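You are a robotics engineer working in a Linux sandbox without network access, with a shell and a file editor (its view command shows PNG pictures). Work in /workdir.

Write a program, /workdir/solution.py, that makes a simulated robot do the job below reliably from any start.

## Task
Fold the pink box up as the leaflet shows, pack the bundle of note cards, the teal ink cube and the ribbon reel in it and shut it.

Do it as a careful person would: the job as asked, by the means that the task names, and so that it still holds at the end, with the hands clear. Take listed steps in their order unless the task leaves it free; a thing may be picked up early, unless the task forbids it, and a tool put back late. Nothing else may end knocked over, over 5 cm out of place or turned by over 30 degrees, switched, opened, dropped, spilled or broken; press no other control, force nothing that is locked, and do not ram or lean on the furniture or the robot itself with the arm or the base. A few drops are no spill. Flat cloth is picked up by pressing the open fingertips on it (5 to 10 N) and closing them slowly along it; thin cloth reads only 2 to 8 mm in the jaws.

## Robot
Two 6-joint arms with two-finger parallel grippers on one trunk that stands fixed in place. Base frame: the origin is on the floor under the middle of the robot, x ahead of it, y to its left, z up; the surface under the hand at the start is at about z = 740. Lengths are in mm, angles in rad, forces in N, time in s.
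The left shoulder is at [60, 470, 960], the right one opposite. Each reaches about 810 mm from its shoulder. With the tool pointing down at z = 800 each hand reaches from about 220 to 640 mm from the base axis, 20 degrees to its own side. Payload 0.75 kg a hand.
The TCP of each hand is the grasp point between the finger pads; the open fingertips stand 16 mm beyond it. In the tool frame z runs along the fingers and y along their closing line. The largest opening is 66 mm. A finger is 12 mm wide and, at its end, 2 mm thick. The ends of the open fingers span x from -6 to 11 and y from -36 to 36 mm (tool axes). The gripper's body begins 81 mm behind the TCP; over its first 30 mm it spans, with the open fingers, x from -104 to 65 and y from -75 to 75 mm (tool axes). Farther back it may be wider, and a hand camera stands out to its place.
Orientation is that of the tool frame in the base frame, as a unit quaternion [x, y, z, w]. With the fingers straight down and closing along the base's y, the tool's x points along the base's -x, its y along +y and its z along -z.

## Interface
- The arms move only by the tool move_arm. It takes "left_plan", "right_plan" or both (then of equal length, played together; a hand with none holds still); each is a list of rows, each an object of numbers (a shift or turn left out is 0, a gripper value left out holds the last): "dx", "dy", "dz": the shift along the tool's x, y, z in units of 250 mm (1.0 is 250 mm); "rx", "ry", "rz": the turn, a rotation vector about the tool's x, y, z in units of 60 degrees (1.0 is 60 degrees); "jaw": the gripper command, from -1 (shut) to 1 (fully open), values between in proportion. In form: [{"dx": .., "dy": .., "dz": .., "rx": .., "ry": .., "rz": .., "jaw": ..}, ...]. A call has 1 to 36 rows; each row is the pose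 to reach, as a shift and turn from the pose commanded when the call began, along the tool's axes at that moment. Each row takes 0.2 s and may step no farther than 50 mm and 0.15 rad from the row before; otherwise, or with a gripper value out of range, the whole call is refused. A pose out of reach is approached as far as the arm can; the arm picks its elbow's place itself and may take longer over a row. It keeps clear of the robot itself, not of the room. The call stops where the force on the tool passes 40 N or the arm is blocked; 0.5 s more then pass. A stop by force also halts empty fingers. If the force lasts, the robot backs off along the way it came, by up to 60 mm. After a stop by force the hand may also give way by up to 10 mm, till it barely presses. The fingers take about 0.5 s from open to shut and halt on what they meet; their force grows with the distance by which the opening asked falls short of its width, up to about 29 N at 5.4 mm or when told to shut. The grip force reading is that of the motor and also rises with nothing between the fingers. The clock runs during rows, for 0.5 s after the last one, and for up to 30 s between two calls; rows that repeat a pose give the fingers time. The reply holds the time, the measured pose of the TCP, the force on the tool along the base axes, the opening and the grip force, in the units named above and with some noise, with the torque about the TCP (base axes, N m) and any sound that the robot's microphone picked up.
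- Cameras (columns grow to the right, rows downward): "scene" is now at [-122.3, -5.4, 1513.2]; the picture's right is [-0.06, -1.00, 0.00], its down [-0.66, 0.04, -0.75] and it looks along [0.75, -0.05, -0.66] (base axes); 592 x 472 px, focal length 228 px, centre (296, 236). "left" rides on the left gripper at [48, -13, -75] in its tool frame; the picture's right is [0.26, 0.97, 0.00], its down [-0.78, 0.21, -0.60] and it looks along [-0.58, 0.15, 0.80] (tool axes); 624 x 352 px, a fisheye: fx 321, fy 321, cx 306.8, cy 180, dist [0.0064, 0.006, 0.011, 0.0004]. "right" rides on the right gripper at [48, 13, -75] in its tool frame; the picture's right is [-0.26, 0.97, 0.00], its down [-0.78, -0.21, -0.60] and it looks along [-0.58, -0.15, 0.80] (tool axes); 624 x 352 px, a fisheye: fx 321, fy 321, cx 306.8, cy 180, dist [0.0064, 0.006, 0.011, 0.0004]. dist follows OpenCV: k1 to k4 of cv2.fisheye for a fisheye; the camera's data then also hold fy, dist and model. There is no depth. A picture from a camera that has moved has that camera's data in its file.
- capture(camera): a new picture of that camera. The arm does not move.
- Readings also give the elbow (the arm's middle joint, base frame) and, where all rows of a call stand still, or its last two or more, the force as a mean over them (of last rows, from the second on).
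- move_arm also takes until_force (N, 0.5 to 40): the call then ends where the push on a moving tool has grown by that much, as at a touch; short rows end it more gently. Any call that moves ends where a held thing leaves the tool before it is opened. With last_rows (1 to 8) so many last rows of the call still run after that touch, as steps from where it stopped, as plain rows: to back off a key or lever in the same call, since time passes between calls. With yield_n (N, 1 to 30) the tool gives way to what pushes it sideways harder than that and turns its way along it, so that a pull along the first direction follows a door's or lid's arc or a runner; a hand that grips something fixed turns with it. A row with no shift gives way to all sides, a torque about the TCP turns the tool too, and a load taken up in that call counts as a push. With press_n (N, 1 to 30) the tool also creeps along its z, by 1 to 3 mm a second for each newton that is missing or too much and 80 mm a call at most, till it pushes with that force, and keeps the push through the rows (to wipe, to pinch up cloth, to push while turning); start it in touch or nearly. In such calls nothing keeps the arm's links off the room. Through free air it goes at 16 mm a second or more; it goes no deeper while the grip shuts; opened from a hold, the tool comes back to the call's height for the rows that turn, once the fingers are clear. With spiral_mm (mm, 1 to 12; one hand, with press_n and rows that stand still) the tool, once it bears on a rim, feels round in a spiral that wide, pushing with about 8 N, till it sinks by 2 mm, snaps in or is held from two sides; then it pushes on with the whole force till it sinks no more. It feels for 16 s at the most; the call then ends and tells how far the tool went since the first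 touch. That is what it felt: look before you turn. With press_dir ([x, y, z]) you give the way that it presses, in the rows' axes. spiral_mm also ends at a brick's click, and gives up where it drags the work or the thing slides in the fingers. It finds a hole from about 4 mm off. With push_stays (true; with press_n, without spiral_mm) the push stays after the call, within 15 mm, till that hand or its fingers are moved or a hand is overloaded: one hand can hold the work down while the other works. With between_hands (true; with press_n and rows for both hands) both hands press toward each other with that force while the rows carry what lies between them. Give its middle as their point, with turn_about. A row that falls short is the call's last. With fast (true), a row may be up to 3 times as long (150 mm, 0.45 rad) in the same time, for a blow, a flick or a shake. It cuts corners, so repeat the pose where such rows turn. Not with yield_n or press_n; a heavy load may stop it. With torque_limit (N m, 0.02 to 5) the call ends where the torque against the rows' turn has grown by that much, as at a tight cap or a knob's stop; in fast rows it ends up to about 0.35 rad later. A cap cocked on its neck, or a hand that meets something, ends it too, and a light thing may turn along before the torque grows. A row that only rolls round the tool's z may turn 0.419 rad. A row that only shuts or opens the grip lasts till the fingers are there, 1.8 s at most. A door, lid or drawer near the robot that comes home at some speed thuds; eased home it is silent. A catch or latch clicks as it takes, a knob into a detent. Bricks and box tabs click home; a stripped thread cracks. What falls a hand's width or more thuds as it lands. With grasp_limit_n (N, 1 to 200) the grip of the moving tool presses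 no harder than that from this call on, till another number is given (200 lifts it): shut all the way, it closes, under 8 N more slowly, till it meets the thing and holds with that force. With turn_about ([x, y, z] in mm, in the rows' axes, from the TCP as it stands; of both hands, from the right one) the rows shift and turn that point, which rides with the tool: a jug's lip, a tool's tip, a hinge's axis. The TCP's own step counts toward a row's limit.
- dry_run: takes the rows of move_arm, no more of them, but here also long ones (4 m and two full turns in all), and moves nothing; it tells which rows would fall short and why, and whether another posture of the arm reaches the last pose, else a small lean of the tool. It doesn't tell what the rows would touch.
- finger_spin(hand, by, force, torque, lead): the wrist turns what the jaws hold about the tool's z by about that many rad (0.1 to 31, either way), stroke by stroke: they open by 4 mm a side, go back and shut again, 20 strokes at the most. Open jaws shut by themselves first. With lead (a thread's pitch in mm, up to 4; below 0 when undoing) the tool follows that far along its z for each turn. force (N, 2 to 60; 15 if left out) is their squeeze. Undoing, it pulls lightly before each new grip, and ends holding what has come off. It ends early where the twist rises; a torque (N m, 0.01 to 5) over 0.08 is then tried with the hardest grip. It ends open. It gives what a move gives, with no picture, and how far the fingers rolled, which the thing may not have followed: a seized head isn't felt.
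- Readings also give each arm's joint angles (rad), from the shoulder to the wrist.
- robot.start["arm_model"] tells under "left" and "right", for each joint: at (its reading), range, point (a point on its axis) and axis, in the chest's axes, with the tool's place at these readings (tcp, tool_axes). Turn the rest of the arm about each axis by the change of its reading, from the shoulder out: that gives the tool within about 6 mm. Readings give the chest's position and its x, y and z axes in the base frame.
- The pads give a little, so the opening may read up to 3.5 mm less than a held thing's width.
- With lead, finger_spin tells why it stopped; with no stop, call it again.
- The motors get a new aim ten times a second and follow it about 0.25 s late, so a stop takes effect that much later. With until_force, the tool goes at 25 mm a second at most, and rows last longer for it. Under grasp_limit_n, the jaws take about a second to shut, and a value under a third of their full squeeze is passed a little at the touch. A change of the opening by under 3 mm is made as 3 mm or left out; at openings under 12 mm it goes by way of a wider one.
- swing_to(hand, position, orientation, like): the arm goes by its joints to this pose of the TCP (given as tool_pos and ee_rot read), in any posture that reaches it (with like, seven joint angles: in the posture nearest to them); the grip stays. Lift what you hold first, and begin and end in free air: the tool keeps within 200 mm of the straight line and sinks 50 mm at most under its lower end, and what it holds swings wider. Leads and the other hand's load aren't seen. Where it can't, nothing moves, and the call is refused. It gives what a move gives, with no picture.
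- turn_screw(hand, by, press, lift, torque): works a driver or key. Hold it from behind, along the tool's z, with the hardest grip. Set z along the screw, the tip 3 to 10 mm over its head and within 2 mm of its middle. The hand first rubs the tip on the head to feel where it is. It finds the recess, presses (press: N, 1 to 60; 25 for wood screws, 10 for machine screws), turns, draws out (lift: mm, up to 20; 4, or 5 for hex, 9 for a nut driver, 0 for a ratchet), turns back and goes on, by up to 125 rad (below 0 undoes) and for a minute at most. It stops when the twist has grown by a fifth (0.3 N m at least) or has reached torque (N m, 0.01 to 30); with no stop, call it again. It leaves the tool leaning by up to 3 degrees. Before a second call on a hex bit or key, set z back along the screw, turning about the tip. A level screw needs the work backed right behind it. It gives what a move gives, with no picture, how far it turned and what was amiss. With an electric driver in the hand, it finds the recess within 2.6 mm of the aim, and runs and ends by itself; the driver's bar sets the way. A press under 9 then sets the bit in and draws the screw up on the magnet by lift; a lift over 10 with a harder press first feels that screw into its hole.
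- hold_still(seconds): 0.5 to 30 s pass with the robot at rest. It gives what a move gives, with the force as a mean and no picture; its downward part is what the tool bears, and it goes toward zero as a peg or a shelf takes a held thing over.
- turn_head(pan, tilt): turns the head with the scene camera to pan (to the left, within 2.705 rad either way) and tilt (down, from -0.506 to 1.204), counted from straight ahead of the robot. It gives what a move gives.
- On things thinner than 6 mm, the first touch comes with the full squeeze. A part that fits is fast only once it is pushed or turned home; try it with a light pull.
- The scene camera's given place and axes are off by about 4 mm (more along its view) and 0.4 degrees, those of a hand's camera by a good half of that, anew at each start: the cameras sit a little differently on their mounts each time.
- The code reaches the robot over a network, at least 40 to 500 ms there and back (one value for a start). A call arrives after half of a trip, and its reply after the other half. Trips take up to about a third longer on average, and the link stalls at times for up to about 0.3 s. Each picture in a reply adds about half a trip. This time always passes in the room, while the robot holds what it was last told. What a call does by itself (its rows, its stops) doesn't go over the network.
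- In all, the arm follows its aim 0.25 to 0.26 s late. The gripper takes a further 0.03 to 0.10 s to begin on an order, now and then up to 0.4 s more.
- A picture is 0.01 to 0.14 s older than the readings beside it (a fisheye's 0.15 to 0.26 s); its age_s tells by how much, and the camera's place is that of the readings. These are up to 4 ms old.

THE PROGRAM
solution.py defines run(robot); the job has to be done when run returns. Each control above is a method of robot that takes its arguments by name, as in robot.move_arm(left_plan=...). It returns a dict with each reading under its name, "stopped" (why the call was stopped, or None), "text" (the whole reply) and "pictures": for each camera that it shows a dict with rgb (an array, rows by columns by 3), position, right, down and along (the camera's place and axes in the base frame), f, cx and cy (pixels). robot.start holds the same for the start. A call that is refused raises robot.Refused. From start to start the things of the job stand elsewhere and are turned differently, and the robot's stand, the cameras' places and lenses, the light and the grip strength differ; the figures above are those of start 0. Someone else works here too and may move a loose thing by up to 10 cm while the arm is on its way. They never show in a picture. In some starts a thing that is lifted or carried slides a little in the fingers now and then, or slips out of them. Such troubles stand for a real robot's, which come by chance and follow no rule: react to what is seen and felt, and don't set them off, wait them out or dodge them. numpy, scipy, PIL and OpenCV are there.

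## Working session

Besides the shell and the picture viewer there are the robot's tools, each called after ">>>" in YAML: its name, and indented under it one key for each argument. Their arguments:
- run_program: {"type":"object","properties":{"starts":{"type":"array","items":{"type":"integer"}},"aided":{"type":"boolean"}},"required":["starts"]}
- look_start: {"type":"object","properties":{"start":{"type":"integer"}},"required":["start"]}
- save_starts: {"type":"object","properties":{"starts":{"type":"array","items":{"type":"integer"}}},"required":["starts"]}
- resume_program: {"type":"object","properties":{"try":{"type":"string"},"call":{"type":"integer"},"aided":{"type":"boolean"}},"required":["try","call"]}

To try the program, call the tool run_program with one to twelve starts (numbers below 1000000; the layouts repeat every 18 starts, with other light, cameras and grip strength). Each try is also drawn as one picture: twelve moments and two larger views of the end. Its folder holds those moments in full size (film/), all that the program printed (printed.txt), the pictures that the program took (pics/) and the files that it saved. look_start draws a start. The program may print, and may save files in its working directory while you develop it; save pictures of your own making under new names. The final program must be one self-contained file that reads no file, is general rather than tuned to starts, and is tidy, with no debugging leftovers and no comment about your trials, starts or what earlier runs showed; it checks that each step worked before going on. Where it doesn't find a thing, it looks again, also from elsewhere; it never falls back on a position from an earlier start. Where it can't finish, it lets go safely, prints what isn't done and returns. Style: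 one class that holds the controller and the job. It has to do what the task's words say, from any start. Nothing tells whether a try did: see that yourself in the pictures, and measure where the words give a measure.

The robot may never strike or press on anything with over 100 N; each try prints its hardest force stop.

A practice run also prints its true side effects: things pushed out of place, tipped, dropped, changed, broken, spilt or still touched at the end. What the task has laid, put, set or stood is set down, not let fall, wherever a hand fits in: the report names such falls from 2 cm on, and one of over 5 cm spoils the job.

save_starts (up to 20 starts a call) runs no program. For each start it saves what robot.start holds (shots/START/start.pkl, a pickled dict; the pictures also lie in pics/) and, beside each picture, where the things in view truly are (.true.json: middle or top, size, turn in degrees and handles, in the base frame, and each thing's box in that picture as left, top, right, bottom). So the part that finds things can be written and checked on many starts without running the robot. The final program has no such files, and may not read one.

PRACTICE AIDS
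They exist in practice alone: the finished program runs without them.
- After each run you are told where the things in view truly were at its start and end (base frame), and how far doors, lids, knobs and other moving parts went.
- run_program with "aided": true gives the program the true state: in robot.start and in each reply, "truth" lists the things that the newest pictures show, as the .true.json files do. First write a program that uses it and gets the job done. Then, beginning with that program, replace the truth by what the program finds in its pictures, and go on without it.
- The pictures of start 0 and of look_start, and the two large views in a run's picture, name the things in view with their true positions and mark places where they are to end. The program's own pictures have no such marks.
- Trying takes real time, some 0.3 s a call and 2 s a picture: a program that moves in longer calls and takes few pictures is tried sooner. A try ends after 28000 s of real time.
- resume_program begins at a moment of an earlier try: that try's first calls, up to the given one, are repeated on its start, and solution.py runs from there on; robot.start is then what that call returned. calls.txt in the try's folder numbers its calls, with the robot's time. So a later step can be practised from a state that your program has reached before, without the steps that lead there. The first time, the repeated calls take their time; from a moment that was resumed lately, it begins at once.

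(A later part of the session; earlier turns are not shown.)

View /tmp/ends.png

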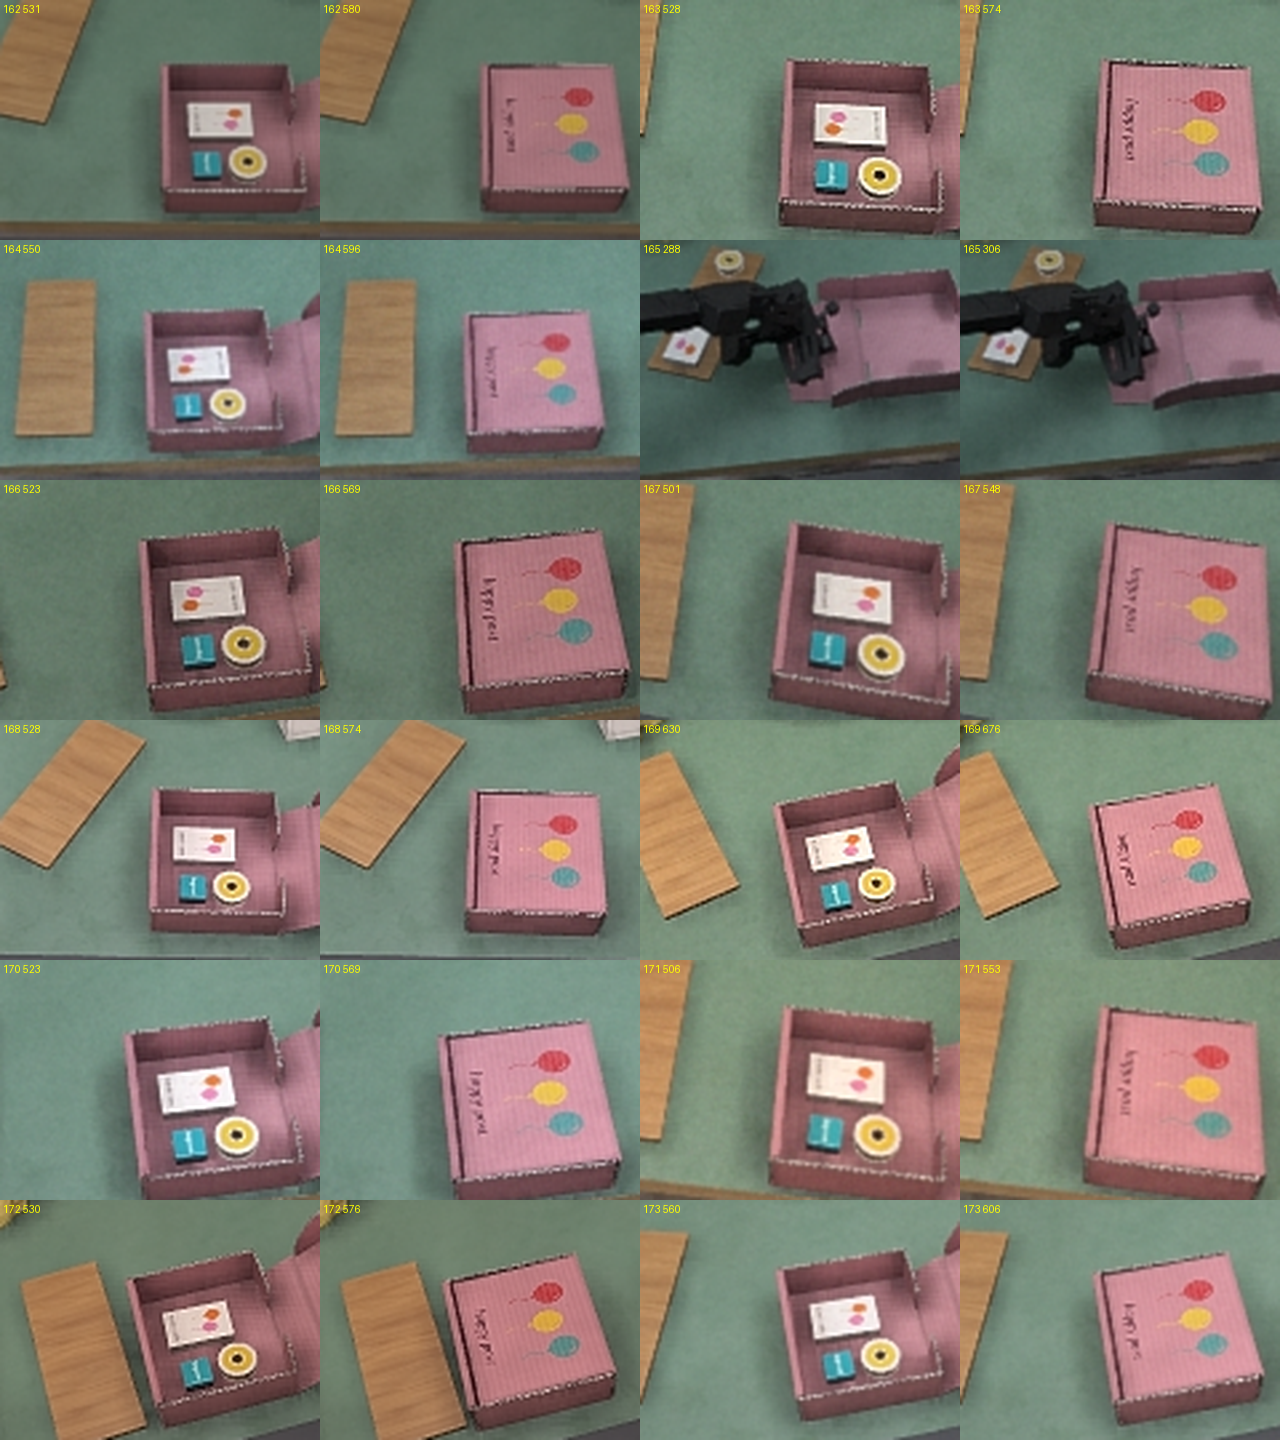

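View /workdir/runs/097_start165/film.png

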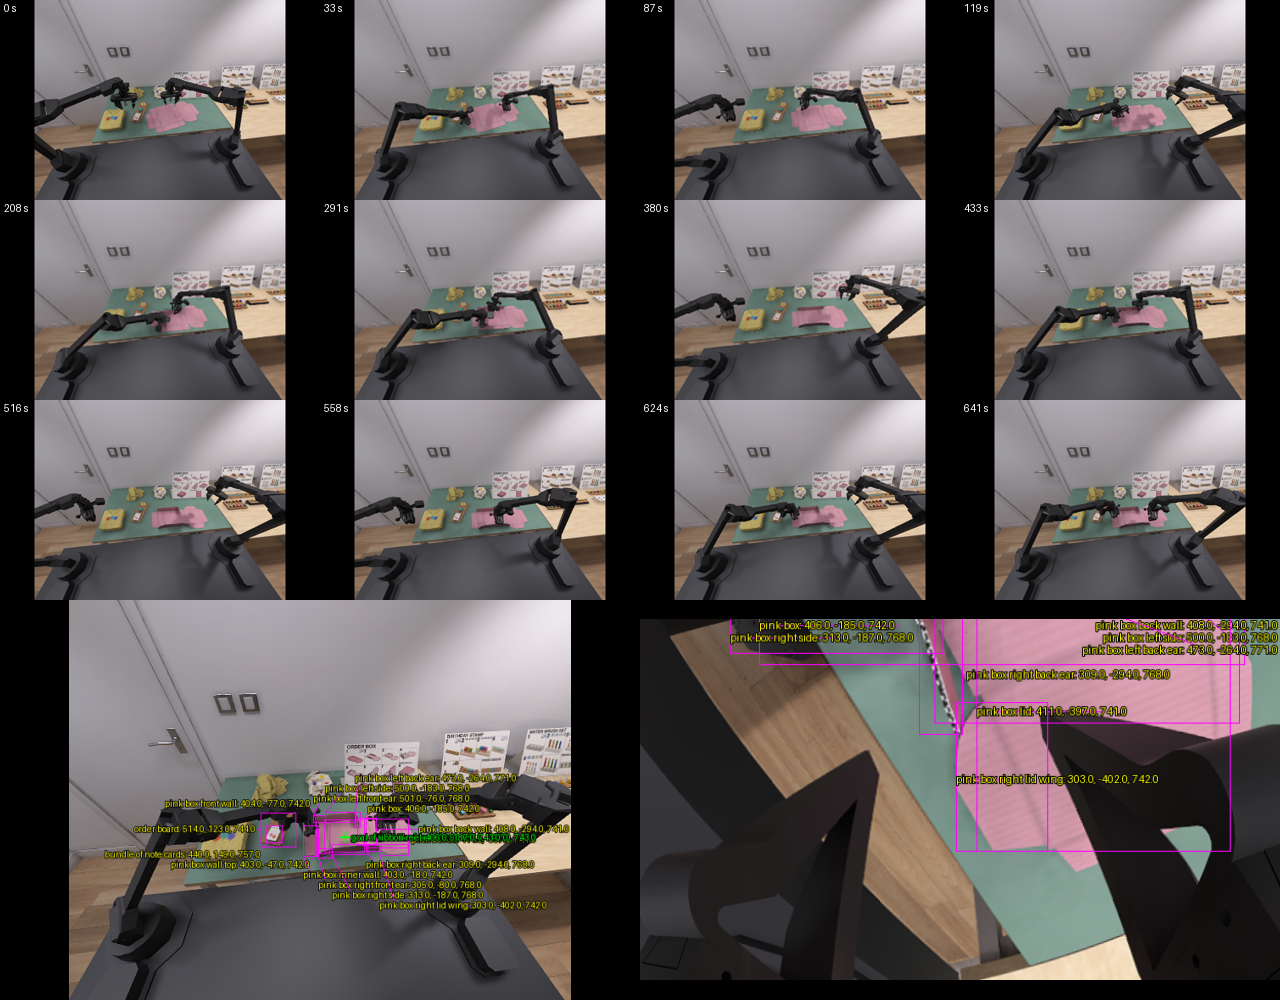

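```bash
cd /workdir; sed -n 60,520p dev/packer.py
```

```text
# The goods: width in the jaws, length, and place in the box.
CARDS, CUBE, REEL = 'bundle of note cards', 'teal ink cube', 'ribbon reel'
GOODS = {CARDS: (52, 80, (31, 10)), CUBE: (34, 34, (-35, 32)), REEL: (46, 46, (-32, -24))}
GOODS_HEIGHT = 16.0
MAT_COLOUR = (115, 160, 135)

# Layout of the filter's state, with the doubt in each quantity at the start.
BOX = slice(0, 3)
OFFSET = {LEFT: slice(3, 9), RIGHT: slice(15, 21)}
MOUNT = {LEFT: slice(9, 15), RIGHT: slice(21, 27), 'scene': slice(27, 33)}
ANGLES = slice(33, 33 + len(CREASES))
ARM_SPREAD = [.02, .02, .03, .05, .04, .05] + [2.5] * 3 + [.004] * 3
SPREAD = np.array([30, 30, .15] + ARM_SPREAD * 2 + [4, 4, 5] + [.007] * 3 + [.3] * len(CREASES))
SHAKE = np.array([.4] * 3 + [.002] * 3)

# Where the box stands (base x, y) while its sides are folded, and from the front wall on.
FIRST_PLACE = (411, -186)
SECOND_PLACE = (350, -82)


class Trouble(Exception):
    """A step did not go as it should."""


def turn(axis, degrees):
    return Rot.from_euler(axis, degrees, degrees=True).as_matrix()


def spin(vector):
    return cv2.Rodrigues(np.asarray(vector, float))[0]


def log(rotation):
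    return Rot.from_matrix(rotation).as_rotvec()


def cos_sin(degrees):
    return np.cos(np.radians(degrees)), np.sin(np.radians(degrees))


def tool(to_v=0, to_u=0, roll=0):
    """Fingers down, rolled about the upright, the tips then leant towards +v and +u."""
    return turn('x', to_v) @ turn('y', -to_u) @ turn('z', roll) @ np.diag([-1., 1, -1])


def spring_back(angle):
    """Where a crease comes to rest after it has been held at angle for some seconds."""
    return .62 * (angle - 6)


def project(cam, points):
    x, y, z = np.moveaxis((points - cam['position']) @ cam['axes'], -1, 0)
    if cam.get('model') != 'fisheye':
        scale = cam['f'] / np.maximum(z, 1)
        return np.stack([cam['cx'] + x * scale, cam['cy'] + y * scale], -1)
    radius = np.hypot(x, y) + 1e-9
    angle = np.minimum(np.arctan2(radius, z), 1.6)
    scale = angle * np.polyval([*cam['dist'][::-1], 1], angle ** 2) / radius
    return np.stack([cam['cx'] + cam['f'] * x * scale, cam['cy'] + cam['fy'] * y * scale], -1)


def sample(image, pixels):
    x, y = np.moveaxis(pixels, -1, 0).astype(np.float32)
    return cv2.remap(image.astype(np.float32), x, y, cv2.INTER_LINEAR)


def level_grid(us, vs, height):
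    return np.stack(np.meshgrid(us, vs, [height], indexing='ij'), -1)[:, :, 0]


def morph(mask, how, size):
    return cv2.morphologyEx(mask.astype(np.uint8), how, np.ones((size, size), np.uint8)) > 0


def along_outline(outline, spacing=5):
    """Points on a closed outline, with the outward normal at each."""
    corners = np.array(outline, float)
    sides = np.roll(corners, -1, 0) - corners
    sense = np.sign(np.sum(corners[:, 0] * sides[:, 1] - corners[:, 1] * sides[:, 0]))
    points, normals = [], []
    for corner, side in zip(corners, sides):
        length = np.linalg.norm(side)
        count = max(1, int(length / spacing))
        points += [corner + side * k / count for k in range(count)]
        normals += [sense * np.array([side[1], -side[0]]) / length * (k > 0) for k in range(count)]
    return np.pad(points, ((0, 0), (0, 1))), np.pad(normals, ((0, 0), (0, 1)))


OUTLINES = {name: along_outline(panel[3]) for name, panel in PANELS.items()}


def fold(angles):
    """Rotation and shift that take each panel from the flat blank to its place in the box frame."""
    frames = {None: (np.eye(3), CARD / 2 * UP)}
    for name, (parent, across, place, _) in PANELS.items():
        angle = np.radians(angles.get(name, 0)) * np.sign(place)
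        crease, axis = ((place, 0, 0), (0, -angle, 0)) if across == 'u' else ((0, place, 0), (angle, 0, 0))
        rotation, shift = frames[parent]
        own = rotation @ spin(axis)
        frames[name] = (own, shift + (rotation - own) @ crease)
    return frames


def on_panel(name, point, angles):
    """Where a point of the flat blank lies when it is folded."""
    rotation, shift = fold(angles)[name]
    return rotation @ point + shift


def faces(eye, angles):
    """For each panel the outline of the face that a camera sees, and its outward normals."""
    frames = fold(angles)
    for name, (points, normals) in OUTLINES.items():
        rotation, shift = frames[name]
        points = points @ rotation.T + shift
        towards = rotation[:, 2] * np.sign((eye['position'] - points[0]) @ rotation[:, 2])
        yield points + towards * CARD / 2, normals @ rotation.T


def silhouette(eye, angles, shape):
    mask = np.zeros(shape, np.uint8)
    for face, _ in faces(eye, angles):
        cv2.fillPoly(mask, [np.round(project(eye, face) * 8).astype(np.int32)], 1, shift=3)
    return mask.astype(np.float32)


def inside(middle):
    return abs(middle[0]) < 72 and abs(middle[1]) < 65


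def top_of(name, heading, step):
    """How bright, teal and yellow a thing and the ground round it look from above."""
    width, length, _ = GOODS[name]
    span = np.arange(-(length * .6 + 8), length * .6 + 8.1, step)
    along, across, _ = np.moveaxis(level_grid(span - span.mean(), span - span.mean(), 0) @ turn('z', heading), -1, 0)
    radius = np.hypot(along, across)
    body = (np.abs(along) < length / 2) & (np.abs(across) < width / 2)
    layers = {CARDS: (.85 * body, 0 * body, 0 * body), CUBE: (0 * body, body, 0 * body),
              REEL: ((7 < radius) & (radius < 23), 0 * body, (7 < radius) & (radius < 17))}[name]
    return cv2.GaussianBlur(np.dstack(layers).astype(np.float32), (0, 0), 1.5)


class Packer:
    """The controller and the job."""

    def __init__(self, robot):
        self.robot = robot
        self.reading = robot.start
        self.arm = {}
        for hand in HANDS:
            model = robot.start['arm_model'][hand]
            chest = np.array(robot.start['chest position'])
            arm = {key: np.array(model[key])[JOINTS] for key in ('at', 'range', 'point', 'axis')}
            arm['axis'] /= np.linalg.norm(arm['axis'], axis=1, keepdims=True)
            arm['point'] += chest
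            arm['tcp'] = model['tcp'] + chest
            arm['tool'] = Rot.from_matrix(np.array(model['tool_axes']).T).as_matrix()
            self.arm[hand] = arm
        self.state = np.zeros(len(SPREAD))
        self.cover = np.diag(SPREAD ** 2)
        self.unsure = set()                                      # creases that have been worked since the last look
        self.command = {hand: (self.read_pose(hand)[0] + 2.5 * UP, tool()) for hand in HANDS}
        self.aim = {hand: self.joints(hand) for hand in HANDS}   # the motor angles that the command is meant to give
        self.lead = {hand: np.zeros((2, 6)) for hand in HANDS}   # learnt lag of each joint, going back and forth
        self.push = {hand: np.zeros(3) for hand in HANDS}
        self.gap = {hand: OPEN for hand in HANDS}
        self.squeeze = {hand: 0 for hand in HANDS}
        self.finger = {hand: 0 for hand in HANDS}                # the working finger: -1, 1, or 0 for between them
        self.clicks = 0
        self.first_place = FIRST_PLACE

    # ------------------------------------------------------------------ kinematics

    def chain(self, hand, q):
        """Place and axes of the tool, and a point and the direction of each joint's axis."""
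        arm = self.arm[hand]
        rotation, shift, points, axes = np.eye(3), np.zeros(3), [], []
        for point, axis, angle in zip(arm['point'], arm['axis'], q - arm['at']):
            points.append(rotation @ point + shift)
            axes.append(rotation @ axis)
            step = spin(axes[-1] * angle)
            rotation, shift = step @ rotation, step @ (shift - points[-1]) + points[-1]
        return rotation @ arm['tcp'] + shift, rotation @ arm['tool'], np.array(points), np.array(axes)

    def solve(self, hand, place, rotation, q):
        """Joint angles near q for a pose of the tool, or None where it is out of reach."""
        for _ in range(60):
            now, axes_now, points, axes = self.chain(hand, q)
            error = np.r_[place - now, 200 * log(rotation @ axes_now.T)]
            if np.linalg.norm(error) < .05:
                break
            slope = np.vstack([np.cross(axes, now - points).T, 200 * axes.T])
            step = np.linalg.solve(slope.T @ slope + 25 * np.eye(6), slope.T @ error)
            q = np.clip(q + step * min(1, .3 / np.abs(step).max()), *self.arm[hand]['range'].T)
        return q if np.linalg.norm(error) < 1 else None

    def read_pose(self, hand):
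        return np.array(self.reading[hand + '_tool_pos']), Rot.from_quat(self.reading[hand + '_ee_rot']).as_matrix()

    def opening(self, hand):
        return self.reading[hand + '_finger_gap']

    def joints(self, hand):
        """The joint angles that the motors read."""
        q = np.array(self.reading[hand + '_joint angles'])[JOINTS]
        exact = self.solve(hand, *self.read_pose(hand), q)
        return q if exact is None else exact

    def box_frame(self, state=None):
        x, y, yaw = (self.state if state is None else state)[BOX]
        return np.array([x, y, TABLE]), spin(yaw * UP)

    def from_base(self, point, axes=np.eye(3)):
        """A pose given as base x, y and height over the table, in the box frame."""
        origin, box = self.box_frame()
        return (point + TABLE * UP - origin) @ box, box.T @ axes

    def tip_offset(self, hand, gap):
        """The working point: between the fingertips, or the inner edge of one of them."""
        return np.array([3, self.finger[hand] * max(gap, 0) / 2, 16])

    def tip_pose(self, hand, q, gap, state=None):
        """Working point and axes of the tool in the box frame, for motor angles q."""
        state = self.state if state is None else state
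        place, rotation = self.chain(hand, q + state[OFFSET[hand]])[:2]
        origin, box = self.box_frame(state)
        return (place + rotation @ self.tip_offset(hand, gap) - origin) @ box, box.T @ rotation

    def tip(self, hand):
        return self.tip_pose(hand, self.joints(hand), self.opening(hand))[0]

    def clearance(self, hand, state=None):
        """Height of the lowest corner of the fingertips over the table."""
        gap = self.opening(hand)
        tip, axes = self.tip_pose(hand, self.joints(hand), gap, state)
        middle = tip - axes[:, 1] * self.finger[hand] * gap / 2
        return middle[2] - 5 * abs(axes[2, 0]) - (gap / 2 + 1.7) * abs(axes[2, 1])

    def motor_angles(self, hand, tip, rotation, gap, near):
        origin, box = self.box_frame()
        place = origin + box @ (tip - rotation @ self.tip_offset(hand, gap))
        offset = self.state[OFFSET[hand]]
        q = self.solve(hand, place, box @ rotation, near + offset)
        return None if q is None else q - offset

    def posture(self, hand, tip, axes, gap=OPEN):
        """Motor angles for a pose with the wrist unflipped and room to spare, or None."""
        for roll in (0, -2, 2):
            near = np.array([self.aim[hand][0], .6, 1, 0, 1.5, roll])
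            q = self.motor_angles(hand, np.array(tip, float), axes, gap, near)
            if q is not None and q[1] < 1.17 and q[2] > .25 and abs(q[3]) < 1.5 and q[4] > 0:
                return q
        return None

    def stretch(self, hand, spot, axes, heights=(-10, 110)):
        """The axes, leant further away from the shoulder where a spot is out of reach without that."""
        for extra in range(0, 21, 3):
            leant = turn('x', -extra if hand == LEFT else extra) @ axes
            if all(self.posture(hand, (*spot, z), leant) is not None for z in heights):
                return leant
        raise Trouble(f'the {hand} hand cannot reach {np.round(spot)}')

    def room(self, hand, poses):
        """How near to the end of its range (rad) the wrist comes along poses; negative if they are out of reach."""
        q, least = self.posture(hand, *poses[0], CARD), np.inf
        for tip, axes in poses:
            q = None if q is None else self.motor_angles(hand, tip, axes, CARD, q)
            if q is None:
                return -1
            least = min(least, np.abs(self.arm[hand]['range'][-1] - q[-1]).min())
        return least

    def overdrive(self, hand, q, going, tip_push):
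        """The pose to command so that the soft joints get to q and give the push asked."""
        place, _, points, axes = self.chain(hand, q)
        masses = ((.8, (points[1] + points[2]) / 2, 1), (.5, (points[2] + points[4]) / 2, 2),
                  (.9, .6 * points[4] + .4 * place, 5))

        def torque(point, force):
            return (np.cross(point - points, force) * axes).sum(1) / 1e3

        weight = sum(torque(point, -9.81 * mass * UP) * (np.arange(6) <= last) for mass, point, last in masses)
        work = torque(place, self.box_frame()[1] @ tip_push)
        back, forth = self.lead[hand]
        return self.chain(hand, q + GIVE * work + SAG * weight + going * (PLAY + LOAD_PLAY * np.abs(weight - work))
                          + back + (forth - back) * (going + 1) / 2)[:2]

    # ------------------------------------------------------------------ motion

    def move(self, step=20, dwell=1, **routes):
        """Runs routes of (tip, axes, gap, push) in the box frame; what is None or left out stays as it is."""
        stations = {hand: [] for hand in routes}
        last = {hand: (*self.tip_pose(hand, self.aim[hand], self.gap[hand]), self.gap[hand], self.push[hand])
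                for hand in routes}
        for legs in zip(*routes.values()):
            ends = {hand: [old if new is None else np.array(new, float)
                           for old, new in zip(last[hand], [*leg, None, None, None])]
                    for hand, leg in zip(routes, legs)}
            count = int(np.ceil(max(max(np.linalg.norm(end[0] - last[hand][0]) / step,
                                        np.linalg.norm(log(last[hand][1].T @ end[1])) / .11,
                                        np.linalg.norm(end[3] - last[hand][3]) / 4, 1)
                                    for hand, end in ends.items())))
            for hand, (tip, axes, gap, push) in ends.items():
                tip0, axes0, gap0, push0 = last[hand]
                stations[hand] += [(tip0 + (tip - tip0) * t, axes0 @ spin(log(axes0.T @ axes) * t),
                                    gap0 + (gap - gap0) * t, push0 + (push - push0) * t)
                                   for t in np.arange(1, count + 1) / count]
            last = ends
        plans, aims, going = {}, {}, {}
        for hand, route in stations.items():
            plans[hand], going[hand] = [], np.zeros(6)
            q = self.aim[hand] if self.push[hand].any() else self.joints(hand)
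            for tip, axes, gap, push in route + route[-1:] * dwell:
                before, q = q, self.motor_angles(hand, tip, axes, gap, q)
                if q is None:
                    raise Trouble(f'the {hand} hand cannot reach {tip.round()}')
                going[hand] = np.clip(going[hand] + (q - before) / .002, -1, 1)
                plans[hand].append((*self.overdrive(hand, q, going[hand], push), gap))
            plans[hand].append((*self.overdrive(hand, q, going[hand] * push.any(), push), gap))
            aims[hand] = q
        for hand in routes:
            self.aim[hand], self.gap[hand], self.push[hand] = aims[hand], last[hand][2], last[hand][3]
        self.play(plans)
        for hand in routes:
            if not self.push[hand].any():
                lag = np.clip(aims[hand] - self.joints(hand), -.01, .01) * (np.abs(going[hand]) > .9)
                self.lead[hand] += lag * np.array([.3 - .15 * going[hand], .3 + .15 * going[hand]])

    def row(self, hand, place, axes, gap):
        place0, axes0 = self.command[hand]
        jaw = -1 if self.squeeze[hand] else np.clip(2 * gap / OPEN - 1, -1, 1)
        values = np.r_[(place - place0) @ axes0 / 250, log(axes0.T @ axes) / np.radians(60), jaw]
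        return dict(zip(('dx', 'dy', 'dz', 'rx', 'ry', 'rz', 'jaw'), values.tolist()))

    def play(self, plans):
        """Sends commanded poses as rows, splitting steps that would be too long."""
        rows = {hand: [self.command[hand]] for hand in plans}
        sources = []
        for index, poses in enumerate(zip(*plans.values())):
            steps = [(rows[hand][-1], place - rows[hand][-1][0], log(rows[hand][-1][1].T @ axes), gap)
                     for hand, (place, axes, gap) in zip(plans, poses)]
            count = 1 + int(max(max(np.linalg.norm(shift) / 48, np.linalg.norm(twist) / .145)
                                for _, shift, twist, _ in steps))
            sources += [index] * count
            for hand, (row, shift, twist, gap) in zip(plans, steps):
                rows[hand] += [(row[0] + shift * t, row[1] @ spin(twist * t), gap)
                               for t in np.arange(1, count + 1) / count]
        for first in range(0, len(sources), 36):
            parts = {hand: rows[hand][first + 1:first + 37] for hand in plans}
            self.reading = self.robot.move_arm(
                **{hand + '_plan': [self.row(hand, *pose) for pose in part] for hand, part in parts.items()},
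                grasp_limit_n=max(self.squeeze[hand] for hand in plans) or 200)
            self.command.update({hand: part[-1][:2] for hand, part in parts.items()})
            self.clicks += self.reading['text'].count('click')
            why = self.reading['stopped'] or ''
            if why or 'out of reach' in self.reading['text']:
                # A stop takes the command of both hands back to where they are.
                rest = {hand: plans.get(hand) or [(*self.command[hand], self.gap[hand])] * (sources[-1] + 1)
                        for hand in (HANDS if why else plans)}
                self.command.update({hand: self.read_pose(hand) for hand in rest})
                row = re.search(r'row (\d+) \((\w+) hand', why)
                if 'left the tool' in why and row and not self.squeeze[row[2]]:
                    return self.play({hand: plan[sources[first + int(row[1]) - 1]:] for hand, plan in rest.items()})
                for hand in rest:
                    self.aim[hand], self.push[hand] = self.joints(hand), np.zeros(3)
                raise Trouble(why or 'a pose was out of reach')

    def go(self, hand, *legs, **how):
        self.move(**{hand: legs}, **how)

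    def shove(self, hand, *legs, step=5):
        """Goes leg by leg, and gives up where the hand is held back."""
        for leg in legs:
            self.go(hand, leg, step=step)
            if np.linalg.norm(self.tip(hand) - leg[0]) > 10:
                raise Trouble(f'the {hand} hand is held back')

    def press(self, hand, force):
        self.go(hand, (None, None, None, force))

    def wait(self, seconds):
        self.reading = self.robot.hold_still(seconds=seconds)

    def grip(self, hand, gap, squeeze=0):
        """Sets the opening at once, or shuts the fingers with a limited force."""
        self.gap[hand], self.squeeze[hand] = gap, squeeze
        self.play({hand: [(*self.command[hand], gap)] * 2})

    def check_grip(self, hand, what, least=1):
        if self.opening(hand) < least:
            raise Trouble(f'the {what} is not in the {hand} hand')

    def outer(self, hand, axes, way):
        """Makes the finger that lies towards way the working one."""
        self.finger[hand] = 1 if axes[:, 1] @ way > 0 else -1

    def rise(self, hand, height):
        u, v, z = self.tip(hand)
        self.go(hand, ((u, v, z), None, None, FREE), ((u, v, max(z, height)),))

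    def travel(self, hand, tip, axes, gap=None, over=80):
        """Goes to a pose through the free air, turning the wrist the way that its range allows."""
        gap = self.gap[hand] if gap is None else gap
        end = self.posture(hand, (*tip[:2], max(tip[2], over)), axes, gap)
        if end is None:
            raise Trouble(f'the {hand} hand cannot reach {np.round(tip)}')
        if self.tip(hand)[2] < over - 5:
            self.rise(hand, over)
        start, legs = self.joints(hand), []
        for t in np.linspace(0, 1, 2 + int(np.abs(end - start).max() / .1))[1:]:
            point, turned = self.tip_pose(hand, start + (end - start) * t, gap)
            legs.append(((*point[:2], max(point[2], over)), turned, gap))
        self.go(hand, *legs, (tip, axes), step=35, dwell=2)

    def over_lid(self):
        return self.place('flap', (0, -333))[2] + 25

    def park(self, hand):
        """Takes a hand out of the other one's way and out of the head camera's view."""
        self.finger[hand] = 0
        tip, axes = self.from_base((300, 400, 210) if hand == LEFT else (360, -480, 220), tool(0, 0, -60))
        if np.linalg.norm(self.tip(hand) - tip) > 25:
            self.travel(hand, tip, axes, over=110 if hand == LEFT else max(110, self.over_lid()))

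    def feel(self, hand, u, v, height, force=5):
        """Feels down for a surface at about that height; returns the height of the tip on it."""
        self.go(hand, ((u, v, height + 10), None, None, FREE))
        aim = height + self.tip(hand)[2] - self.clearance(hand) - 2
        for _ in range(8):
            self.go(hand, ((u, v, aim), None, None, -force * UP), step=3)
            if self.tip(hand)[2] > aim + 1:
                return self.tip(hand)[2]
            aim = self.tip(hand)[2] - 3
        raise Trouble(f'the {hand} hand felt no surface')

    def land(self, hand, u, v, height=0, force=5):
        """Feels down for a surface of known height, which refines the arm's model too."""
        self.feel(hand, u, v, height, force)
        miss = self.clearance(hand) - height
        slope = np.array([(self.clearance(hand, self.state + nudge) - height - miss) / nudge.sum()
                          for nudge in np.diag(SPREAD / 100)])
        doubt = slope @ self.cover @ slope + .7 ** 2
        if miss ** 2 < 16 * doubt:
            gain = self.cover @ slope / doubt
            self.state, self.cover = self.state - gain * miss, self.cover - np.outer(gain, slope @ self.cover)
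        return self.tip(hand)[2]

    # ------------------------------------------------------------------ sight

    def angles(self, state=None):
        return dict(zip(CREASES, (self.state if state is None else state)[ANGLES]))

    def angle(self, crease):
        return self.angles()[crease]

    def place(self, panel, point):
        return on_panel(panel, (*point, 0), self.angles())

    def assume(self, crease, angle, spread=8):
        index = ANGLES.start + CREASES.index(crease)
        self.cover[index] = self.cover[:, index] = 0
```

```bash
cd /workdir; sed -n 520,900p dev/packer.py
```

```text
        self.cover[index] = self.cover[:, index] = 0
        self.state[index], self.cover[index, index] = angle, spread ** 2

    def loosen(self, spread, *creases):
        for crease in creases:
            self.assume(crease, self.angle(crease), spread)

    def expect(self, crease, angle):
        """Notes where a crease should come to rest; the next look tries other angles as well."""
        self.assume(crease, angle)
        self.unsure.add(crease)

    def picture(self, name):
        """A new picture with its camera. 'clear' marks where it shows the card or the mat under it."""
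        shot = self.robot.capture(camera=name)['pictures'][name]
        red, green, blue = cv2.split(cv2.GaussianBlur(shot['rgb'].astype(np.float32), (0, 0), .7))
        light, rose = red + green + blue + 1, red + blue - 2 * green
        dark = (light < .4 * np.percentile(light, 80)) & (np.abs(rose) < 20)
        pink, mat = (rose > .06 * light) & ~dark, (rose < -.045 * light) & (green > red) & ~dark
        clear = morph(pink | mat, cv2.MORPH_CLOSE, 11) & ~morph(morph(dark, cv2.MORPH_OPEN, 7), cv2.MORPH_DILATE, 7)
        return dict(shot, name=name, position=np.array(shot['position']), q=name in HANDS and self.joints(name),
                    axes=np.array([shot[key] for key in ('right', 'down', 'along')]).T,
                    rose=rose, dark=dark, pink=pink, mat=mat, clear=clear, vote=pink.astype(np.float32) - mat)

    def eye(self, cam, state=None, shake=np.zeros(6)):
        """The camera where the estimated joint offsets and mount put it, in the box frame."""
        state = self.state if state is None else state
        name = cam['name']
        mount = state[MOUNT[name]] + shake
        position, axes, frame = cam['position'], cam['axes'], cam['axes']
        if name in HANDS:
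            read, read_axes = self.chain(name, cam['q'])[:2]
            place, frame = self.chain(name, cam['q'] + state[OFFSET[name]])[:2]
            position, axes = place + frame @ read_axes.T @ (position - read), frame @ read_axes.T @ axes
        origin, box = self.box_frame(state)
        return dict(cam, position=(position + frame @ mount[:3] - origin) @ box, axes=box.T @ axes @ spin(mount[3:]))

    def search(self, cam):
        """Finds the box's rough place anywhere on the table, by its silhouette."""
        step, half, best = 5, 75, (-np.inf, None)
        span = np.arange(-2 * half, 2 * half + 1) * step
        swing = 60 if self.state[BOX].any() else 180
        for yaw in self.state[2] + np.radians(np.arange(-swing, swing, 4)):
            state = np.r_[FIRST_PLACE, yaw, self.state[BOX.stop:]]
            eye = self.eye(cam, state)
            u, v, z = eye['position']
            plumb = dict(position=eye['position'], axes=tool(0, 0, -90), f=z / step,
                         cx=half + v / step, cy=half + u / step)
            votes = cv2.matchTemplate(sample(cam['vote'], project(eye, level_grid(span, span, 0))),
                                      silhouette(plumb, self.angles(), (2 * half + 1,) * 2), cv2.TM_CCORR)
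            if votes.max() > best[0]:
                shift = (np.array(np.unravel_index(votes.argmax(), votes.shape)) - half) * step
                best = votes.max(), np.r_[FIRST_PLACE + spin(yaw * UP)[:2, :2] @ shift, yaw]
        self.state[BOX] = best[1]
        self.cover[BOX] = self.cover[:, BOX] = 0
        self.cover[BOX, BOX] = np.diag(SPREAD[BOX] ** 2)

    def scan(self, cams):
        """Sets the unsure creases to the angles whose silhouette suits the pictures best."""
        if not self.unsure:
            return
        creases, angles, eyes = list(self.unsure), self.angles(), [self.eye(cam) for cam in cams]
        expected = np.array([angles[crease] for crease in creases])

        def merit(trial):
            drawn = {**angles, **dict(zip(creases, trial))}
            area = sum((silhouette(eye, drawn, eye['vote'].shape) * eye['vote']).sum()
                       * (np.linalg.norm(eye['position']) / eye['f']) ** 2 for eye in eyes)
            return area - 4 * np.abs(trial - expected).sum() - 400 * (trial != expected).any()

        choices = np.linspace(0, 100, min(26, int(300 ** (1 / len(creases)))))
        trials = [expected, *map(np.array, itertools.product(choices, repeat=len(creases)))]
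        for crease, angle in zip(creases, max(trials, key=merit)):
            self.assume(crease, angle)

    def fit(self, cam, least=15):
        """Matches the card's outline to a picture and updates the filter; False if they do not agree."""
        size = len(self.state)
        prior = np.r_[self.state, np.zeros(6)]
        known = np.diag(np.r_[np.zeros(size), SHAKE ** -2.])
        known[:size, :size] = np.linalg.inv(self.cover)
        nudges = np.diag(np.r_[SPREAD, SHAKE] / 100)

        def view(x):
            return self.eye(cam, x[:size], x[size:]), self.angles(x)

        def outline(x, outward=0):
            eye, angles = view(x)
            return project(eye, np.vstack([face + outward * out for face, out in faces(eye, angles)]))

        x = prior
        for radius in (25, 15, 10, 6, 4, 4) if cam['name'] in HANDS else (8, 6, 4, 3, 3):
            pixels = outline(x)
            across = (np.roll(pixels, -1, 0) - pixels) @ [[0, 1], [-1, 0]]
            outward = np.sign((across * (outline(x, 1) - pixels)).sum(1))
            across *= (outward / (np.linalg.norm(across, axis=1) + 1e-9))[:, None]
            beside = pixels[:, None] + across[:, None] * np.array([[-3.], [3]])
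            drawn = sample(silhouette(*view(x), cam['pink'].shape), beside)
            due = (drawn[:, 0] > .9) & (drawn[:, 1] < .1) & (sample(cam['clear'], beside).min(1) > .9)
            steps = np.arange(-radius - 3, radius + 3.1, .5)
            lines = pixels[:, None] + across[:, None] * steps[:, None]
            rose, pink, clear = (sample(cam[key], lines) for key in ('rose', 'pink', 'clear'))
            drop = (rose[:, 4:-8] - rose[:, 8:-4]).clip(0)
            score = drop * (pink[:, :-12] > .9) * (pink[:, 12:] < .1) * (clear[:, 12:] > .9)
            weight = drop ** 2 * (np.abs(np.arange(score.shape[1]) - score.argmax(1)[:, None]) <= 3)
            found = pixels + across * (weight @ steps[6:-6] / (weight.sum(1) + 1e-9))[:, None]
            seen = due & (score.max(1) > 15)
            slope = np.array([((outline(x + d) - pixels) * across).sum(1)[seen] / d.sum() for d in nudges]).T
            for _ in range(4):
                miss = ((outline(x) - found) * across).sum(1)[seen]
                trust = .5 / (1 + (miss / (radius / 6)) ** 2)
                total = known + slope.T @ (slope * trust[:, None])
                x = x - np.linalg.solve(total, slope.T @ (trust * miss) + known @ (x - prior))
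        matched = (np.abs(miss) < 1.5).sum()
        self.shown = (pixels, found, due, seen, matched)  #D
        if matched < max(least, .6 * due.sum()):
            return False
        self.state, self.cover = x[:size], np.linalg.inv(total)[:size, :size]
        return True

    def look(self, *hands):
        """Brings the filter up to date from the head's camera and from those of the hands named."""
        cams = [self.picture(name) for name in ('scene', *hands)]
        self.cover[BOX, BOX] += np.diag([3, 3, .02]) ** 2
        self.scan(cams)
        if not self.fit(cams[0]):
            raise Trouble('the box is not as it should be')
        for cam in cams[1:]:
            self.fit(cam)
        self.unsure.clear()

    def lookouts(self, hand):
        """Pictures of the table: from the head, then from a hand that goes along over it."""
        yield self.picture('scene')
        for y, x in itertools.product((-300, -150, 0) if hand == RIGHT else (250, 100, -50), (350, 480)):
            pose = self.from_base((x, y, 260), tool(-20 if hand == LEFT else 20, 20))
            if self.posture(hand, *pose) is not None:
                self.travel(hand, *pose, OPEN, over=250)
                yield self.picture(hand)

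    def survey(self):
        """Clears the view and finds the box afresh."""
        for hand in HANDS:
            self.park(hand)
        before = self.state.copy(), self.cover.copy()
        for cam in self.lookouts(RIGHT):
            for _ in range(2):
                self.scan([cam])
                self.search(cam)
                self.scan([cam])
                if self.fit(cam, least=100):
                    return self.park(RIGHT)
            self.state, self.cover = before[0].copy(), before[1].copy()
        raise Trouble('the box is not to be seen')

    def spot(self, name, cam, near=None):
        """The middle and heading of one of the goods in a picture, or None."""
        step = 2 if near is None else 1
        middle, half = (self.from_base((430, 50, 0))[0], 400) if near is None else (near, 130)
        us, vs = (centre + np.arange(-half, half + 1, step) for centre in middle[:2])
        ground = np.median(cam['rgb'][cam['mat']], 0) if cam['mat'].sum() > 500 else MAT_COLOUR
        points = level_grid(us, vs, BOARD + GOODS_HEIGHT)
        red, green, blue = cv2.split(sample(cam['rgb'] / ground * MAT_COLOUR, project(self.eye(cam), points)))
        shine = np.minimum(red, green)
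        around = cv2.medianBlur(np.where(shine < 80, 125, shine).clip(0, 255).astype(np.uint8), 140 // step + 1)
        hues = np.dstack([(shine / around - 1.2) / .2,
                          ((np.minimum(green, blue) - red) / (green + 30) - .2) / .25,
                          ((np.minimum(red, green) - blue) / (green + 30) - .28) / .2]).clip(0, 1).astype(np.float32)
        hues[np.linalg.norm(points - self.from_base(self.arm[LEFT]['point'][0] * (1, 1, 0))[0], axis=2) > REACH] = 0
        best = (.35, None)
        for heading in {CARDS: range(-90, 90, 4), CUBE: range(-45, 45, 5), REEL: [0]}[name]:
            top = top_of(name, heading, step)
            match = 1 - cv2.matchTemplate(hues, top, cv2.TM_SQDIFF) / (top ** 2).sum()
            if match.max() > best[0]:
                row, column = np.array(np.unravel_index(match.argmax(), match.shape)) + (len(top) - 1) / 2
                best = match.max(), (np.array([us[0] + row * step, vs[0] + column * step]), heading)
        self.info = best[0]  #D
        return best[1]

    def free_to(self):
        """How far to the left (base y) the mat is bare ahead of the box's first place."""
        cam = self.picture('scene')
        ys = np.arange(-60, 100, 2)
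        ground = self.from_base(level_grid(FIRST_PLACE[0] + np.arange(-90, 91, 2), ys, BOARD))[0]
        taken = sample(~(cam['pink'] | cam['mat'] | cam['dark']), project(self.eye(cam), ground)) > .5
        return ys[morph(taken, cv2.MORPH_OPEN, 11).any(0)].min(initial=ys[-1])

    # ------------------------------------------------------------------ placing the box

    def calibrate(self):
        """Shows the blank to both hands' cameras from several postures, which reveals the arms' errors."""
        views = {RIGHT: [((0, -200, 130), tool(0, 0, -90)), ((0, -280, 70), tool(-20)), ((60, -100, 70), tool()),
                         ((0, -150, 130), tool(0, 0, 90)), ((-90, 100, 70), tool(20, 0, 90)),
                         ((60, 100, 90), tool(20, 0, -90))],
                 LEFT: [((0, 150, 130), tool(-25, 8, -75)), ((-70, 240, 70), tool(8)),
                        ((0, 160, 130), tool(-14, 5, 90)), ((-20, 30, 70), tool(-35, 14, 75)),
                        ((-20, 70, 70), tool(-30, 12))]}
        self.settle(self.first_place)
        for hand, poses in views.items():
            for tip, axes in poses:
                if self.posture(hand, tip, axes) is not None:
                    self.travel(hand, tip, axes, OPEN, over=60)
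                    self.look(hand)
            self.park(hand)

    def find(self):
        self.survey()
        self.first_place = FIRST_PLACE[0], min(FIRST_PLACE[1], self.free_to() - 215)

    def settle(self, place, slack=11):
        """Brings the box to a place on the table, square to the robot."""
        for _ in range(6):
            if np.linalg.norm(self.state[:2] - place) < slack and abs(self.state[2]) < slack / 170:
                return
            for hand in HANDS:
                self.park(hand)
            if self.angle(('side', -1)) < 60:
                self.drag(place)
            elif self.angle('inner') < 60:
                self.slide(place, RIGHT, (-93, -10, 26), tool(0, 3, -90), CARD)
            else:
                self.slide(place, LEFT, (0, 78, 35), tool(0, 22), 9)
            self.state[BOX] = *place, 0
            self.cover[BOX, BOX] += np.diag([8, 8, .04]) ** 2
            self.survey()
        raise Trouble('the box does not go to its place')

    def purchase(self, hand, v, place):
        """A spot on the blank, with the tool's axes, at which a hand can press both here and at place."""
        origin, box = self.box_frame()
        for u, lean in itertools.product((0, 55, -55), (1, .6, 1.3) if hand == LEFT else (0, -.6, -1)):
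            axes = box.T @ tool(-27 * lean, 15 * abs(lean), -65 if hand == LEFT else -90)
            ends = (u, v), self.from_base((*np.add(place, (u, v)), 0))[0][:2]
            if (np.linalg.norm((origin + box @ (u, v, 0))[:2]) > NEAREST and
                    all(self.posture(hand, (*end, z), axes) is not None for end in ends for z in (-15, 120))):
                return (u, v), axes
        raise Trouble(f'the {hand} hand cannot reach the blank')

    def drag(self, place):
        """Slides the flat blank under the fingertips of both hands, in short legs that follow the table's height."""
        spots, ways = {}, {}
        for hand, v in ((LEFT, 160), (RIGHT, -200)):
            spots[hand], axes = self.purchase(hand, v, place)
            self.travel(hand, (*spots[hand], 110), axes, OPEN, over=110)
            self.look(hand)
        for hand, spot in spots.items():
            self.go(hand, ((*spot, 60), None, 0))
            self.land(hand, *spot, CARD)
            ways[hand] = self.from_base((*np.add(place, spot), 0))[0] - (*spot, 0)
        lengths = {hand: np.linalg.norm(way) + 2 for hand, way in ways.items()}
        longest = max(lengths.values())
        pushes = {hand: 4 * ways[hand] / longest - (4 + 6 * lengths[hand] / longest) * UP for hand in HANDS}
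        # The fingertips slip by up to half of the way, so they go no farther than the card under them allows.
        part = min(1, *(2 * (85 - abs(spots[hand][0])) / lengths[hand] for hand in HANDS))
        for share in np.linspace(0, part, 2 + int(part * longest / 24)):
            ends = {hand: (*spots[hand], self.tip(hand)[2]) + share * way for hand, way in ways.items()}
            self.move(step=8, **{hand: [(ends[hand], None, None, pushes[hand])] for hand in HANDS})
            # A fingertip that drops or lags has slid off the blank.
            if share and any(np.linalg.norm((self.tip(hand) - ends[hand]) * (1, 1, 3)) > 7 for hand in HANDS):
                break
        for hand in HANDS:
            self.rise(hand, 110)

    def slide(self, place, hand, tip, axes, width):
        """Slides the box by one of its walls."""
        self.take_wall(hand, tip, axes, width)
        self.go(hand, self.from_base(np.add(tip, (*place, 0)), axes), step=10, dwell=2)
        self.grip(hand, 24)
        self.rise(hand, 80)

    def take_wall(self, hand, tip, axes, width):
        self.finger[hand] = 0
        self.travel(hand, (*tip[:2], 80), axes, 36)
        self.look(hand)
        self.shove(hand, (tip,), step=10)
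        self.grip(hand, width, 10 + width)
        self.check_grip(hand, 'wall', width / 3)

    def hold(self, hand, u, v, axes, force=17):
        """Keeps the box in place with shut fingers pressed on it."""
        self.park(OTHER[hand])
        self.finger[hand] = 0
        self.travel(hand, (u, v, 80), self.stretch(hand, (u, v), axes), 0)
        self.look()
        self.go(hand, ((u, v, self.land(hand, u, v, CARD)), None, None, -force * UP))

    # ------------------------------------------------------------------ folding

    def stroke(self, hand, edge, inward, lever, axes, course):
        """Pushes a fingertip against a flat panel's edge and takes it up; course has rows of angle, depth and push."""
        holder, inward, start = OTHER[hand], np.array([*inward, 0.]), np.array([*edge, 0.])
        angles, depths, forces = np.array(course, float).T

        def leg(angle):
            c, s = cos_sin(angle)
            radius = lever - np.interp(angle, angles, depths)
            push = np.interp(angle, angles, forces) * inward + min(lever * s / 4 - 1, 1) * UP
            return start + (lever - radius * c) * inward + radius * s * UP, None, None, push

        self.go(hand, (start - 12 * inward + 25 * UP, axes), step=10)
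        start[2] = self.land(hand, *(start - 9 * inward)[:2], force=3)
        self.press(holder, min(0, 4 - forces[0]) * inward - 22 * UP)
        self.go(hand, (start + depths[0] * inward, None, None, 3 * inward - 3 * UP), step=3)
        self.press(hand, forces[0] * inward - 2 * UP)
        first = np.degrees(2 / lever)
        for part in ((first,), (2 * first,), np.linspace(3 * first, angles[-1], 12)):
            self.go(hand, *map(leg, part), step=3 if lever < 100 or angles[-1] < 50 else 7)
        self.wait(3)
        self.press(holder, -17 * UP)
        self.go(hand, (start - 12 * inward + self.tip(hand)[2] * UP, None, None, FREE), step=10)

    def lift(self, hand, crease, edge, inward, lever, ways, enough):
        """Lifts a flat panel off the table, stroke by stroke, till it stands at enough.

        ways holds the tool's axes and the course for a panel that lies flat, and for one with a gap under its edge.
        """
        self.outer(hand, ways[0][0], (*np.negative(inward), 0))
        self.travel(hand, (*np.subtract(edge, np.multiply(inward, 12)), 60), ways[0][0], OPEN)
        for _ in range(7):
            self.look(hand)
            if self.angle(crease) > enough:
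                return
            axes, course = ways[int(lever * cos_sin(self.angle(crease))[1] > 4)]
            self.expect(crease, spring_back(course[-1][0]))
            self.stroke(hand, edge, inward, lever, axes, course)
        raise Trouble('the panel does not come up')

    def side(self, su):
        """Lifts a side and bends it far over, so that it springs back to upright."""
        crease = 'side', su
        if su > 0:
            hand, spot, edge, axes, v, lean = RIGHT, (-25, 62, tool(-28, 20, 150)), 35, tool(24, -8, -103), -18, 14
        else:
            hand, spot, edge, axes, v, lean = LEFT, (30, 25, tool(22, -20, -60)), 60, tool(-32, 12, -105), 68, -35

        def leg(angle):
            c, s = cos_sin(angle)
            if angle < 90:
                return (su * (91.5 + 53.5 * c + 1.5 * s), v, max(4, 53.5 * s - 14)), None, None, (-su * 3, 0, 0)
            return (su * (91.5 + 41 * c + 1.5 * s), v, 1.5 + 41 * s - 1.5 * c), None, None, (-su * 5 * s, 0, 5 * c)

        # At the near side the hand needs room between the card and the robot's stand.
        self.settle(np.add(self.first_place, (4 if su < 0 else 0, 0)))
        self.hold(OTHER[hand], *spot)
        if self.angle(crease) < 26:
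            self.lift(hand, crease, (su * 145, edge), (-su, 0), 53.5,
                      [(axes, ((0, 2, 13), (20, 2.5, 12), (44, 2.5, 9))),
                       (axes, ((0, 3, 8), (40, 4, 7), (66, 4, 2)))], 26)
        axes = tool(lean, -su * 6, -90)
        self.outer(hand, axes, (su, 0, 0))
        for top in (156, 161, 166):
            rest = min(self.angle(crease), 70)
            self.travel(hand, (su * 152, v, leg(rest)[0][2]), axes, OPEN)
            self.expect(crease, 86)
            self.go(hand, *map(leg, range(int(rest), 137, 10)), step=6)
            for angle in range(141, top + 1, 5):
                self.go(hand, leg(angle), step=6)
            self.wait(6)
            u, _, z = self.tip(hand)
            rest = spring_back(np.degrees(np.arctan2(z - CARD / 2, su * u - 91.5)) + 1)
            self.go(hand, ((su * 70, v, 50), None, None, FREE), ((su * 100, v, 62),), ((su * 110, v, 85),))
            for sv in (1, -1):
                self.assume(('ear', su, sv), -10, 4)
            self.look(hand)
            if abs(self.angle(crease) - rest) < 15:
                self.assume(crease, rest, 1.5)
            if self.angle(crease) > 84.5:
                return
        if self.angle(crease) < 78:
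            raise Trouble('the side does not stay up')

    def ear(self, su, sv):
        """Pinches an ear and twists it far inward, so that it springs back to square."""
        crease = 'ear', su, sv

        def pose(swing):
            lean = 20 * (sv > 0) * np.clip(1 - swing / 75, 0, 1)
            tip = on_panel(crease, (su * 115.5, sv * 116, 0), {('side', su): 88, crease: swing})
            return tip, turn('y', su * 2) @ turn('z', su * sv * swing) @ tool(lean, 0, -90 * su * sv)

        self.settle(self.first_place)
```

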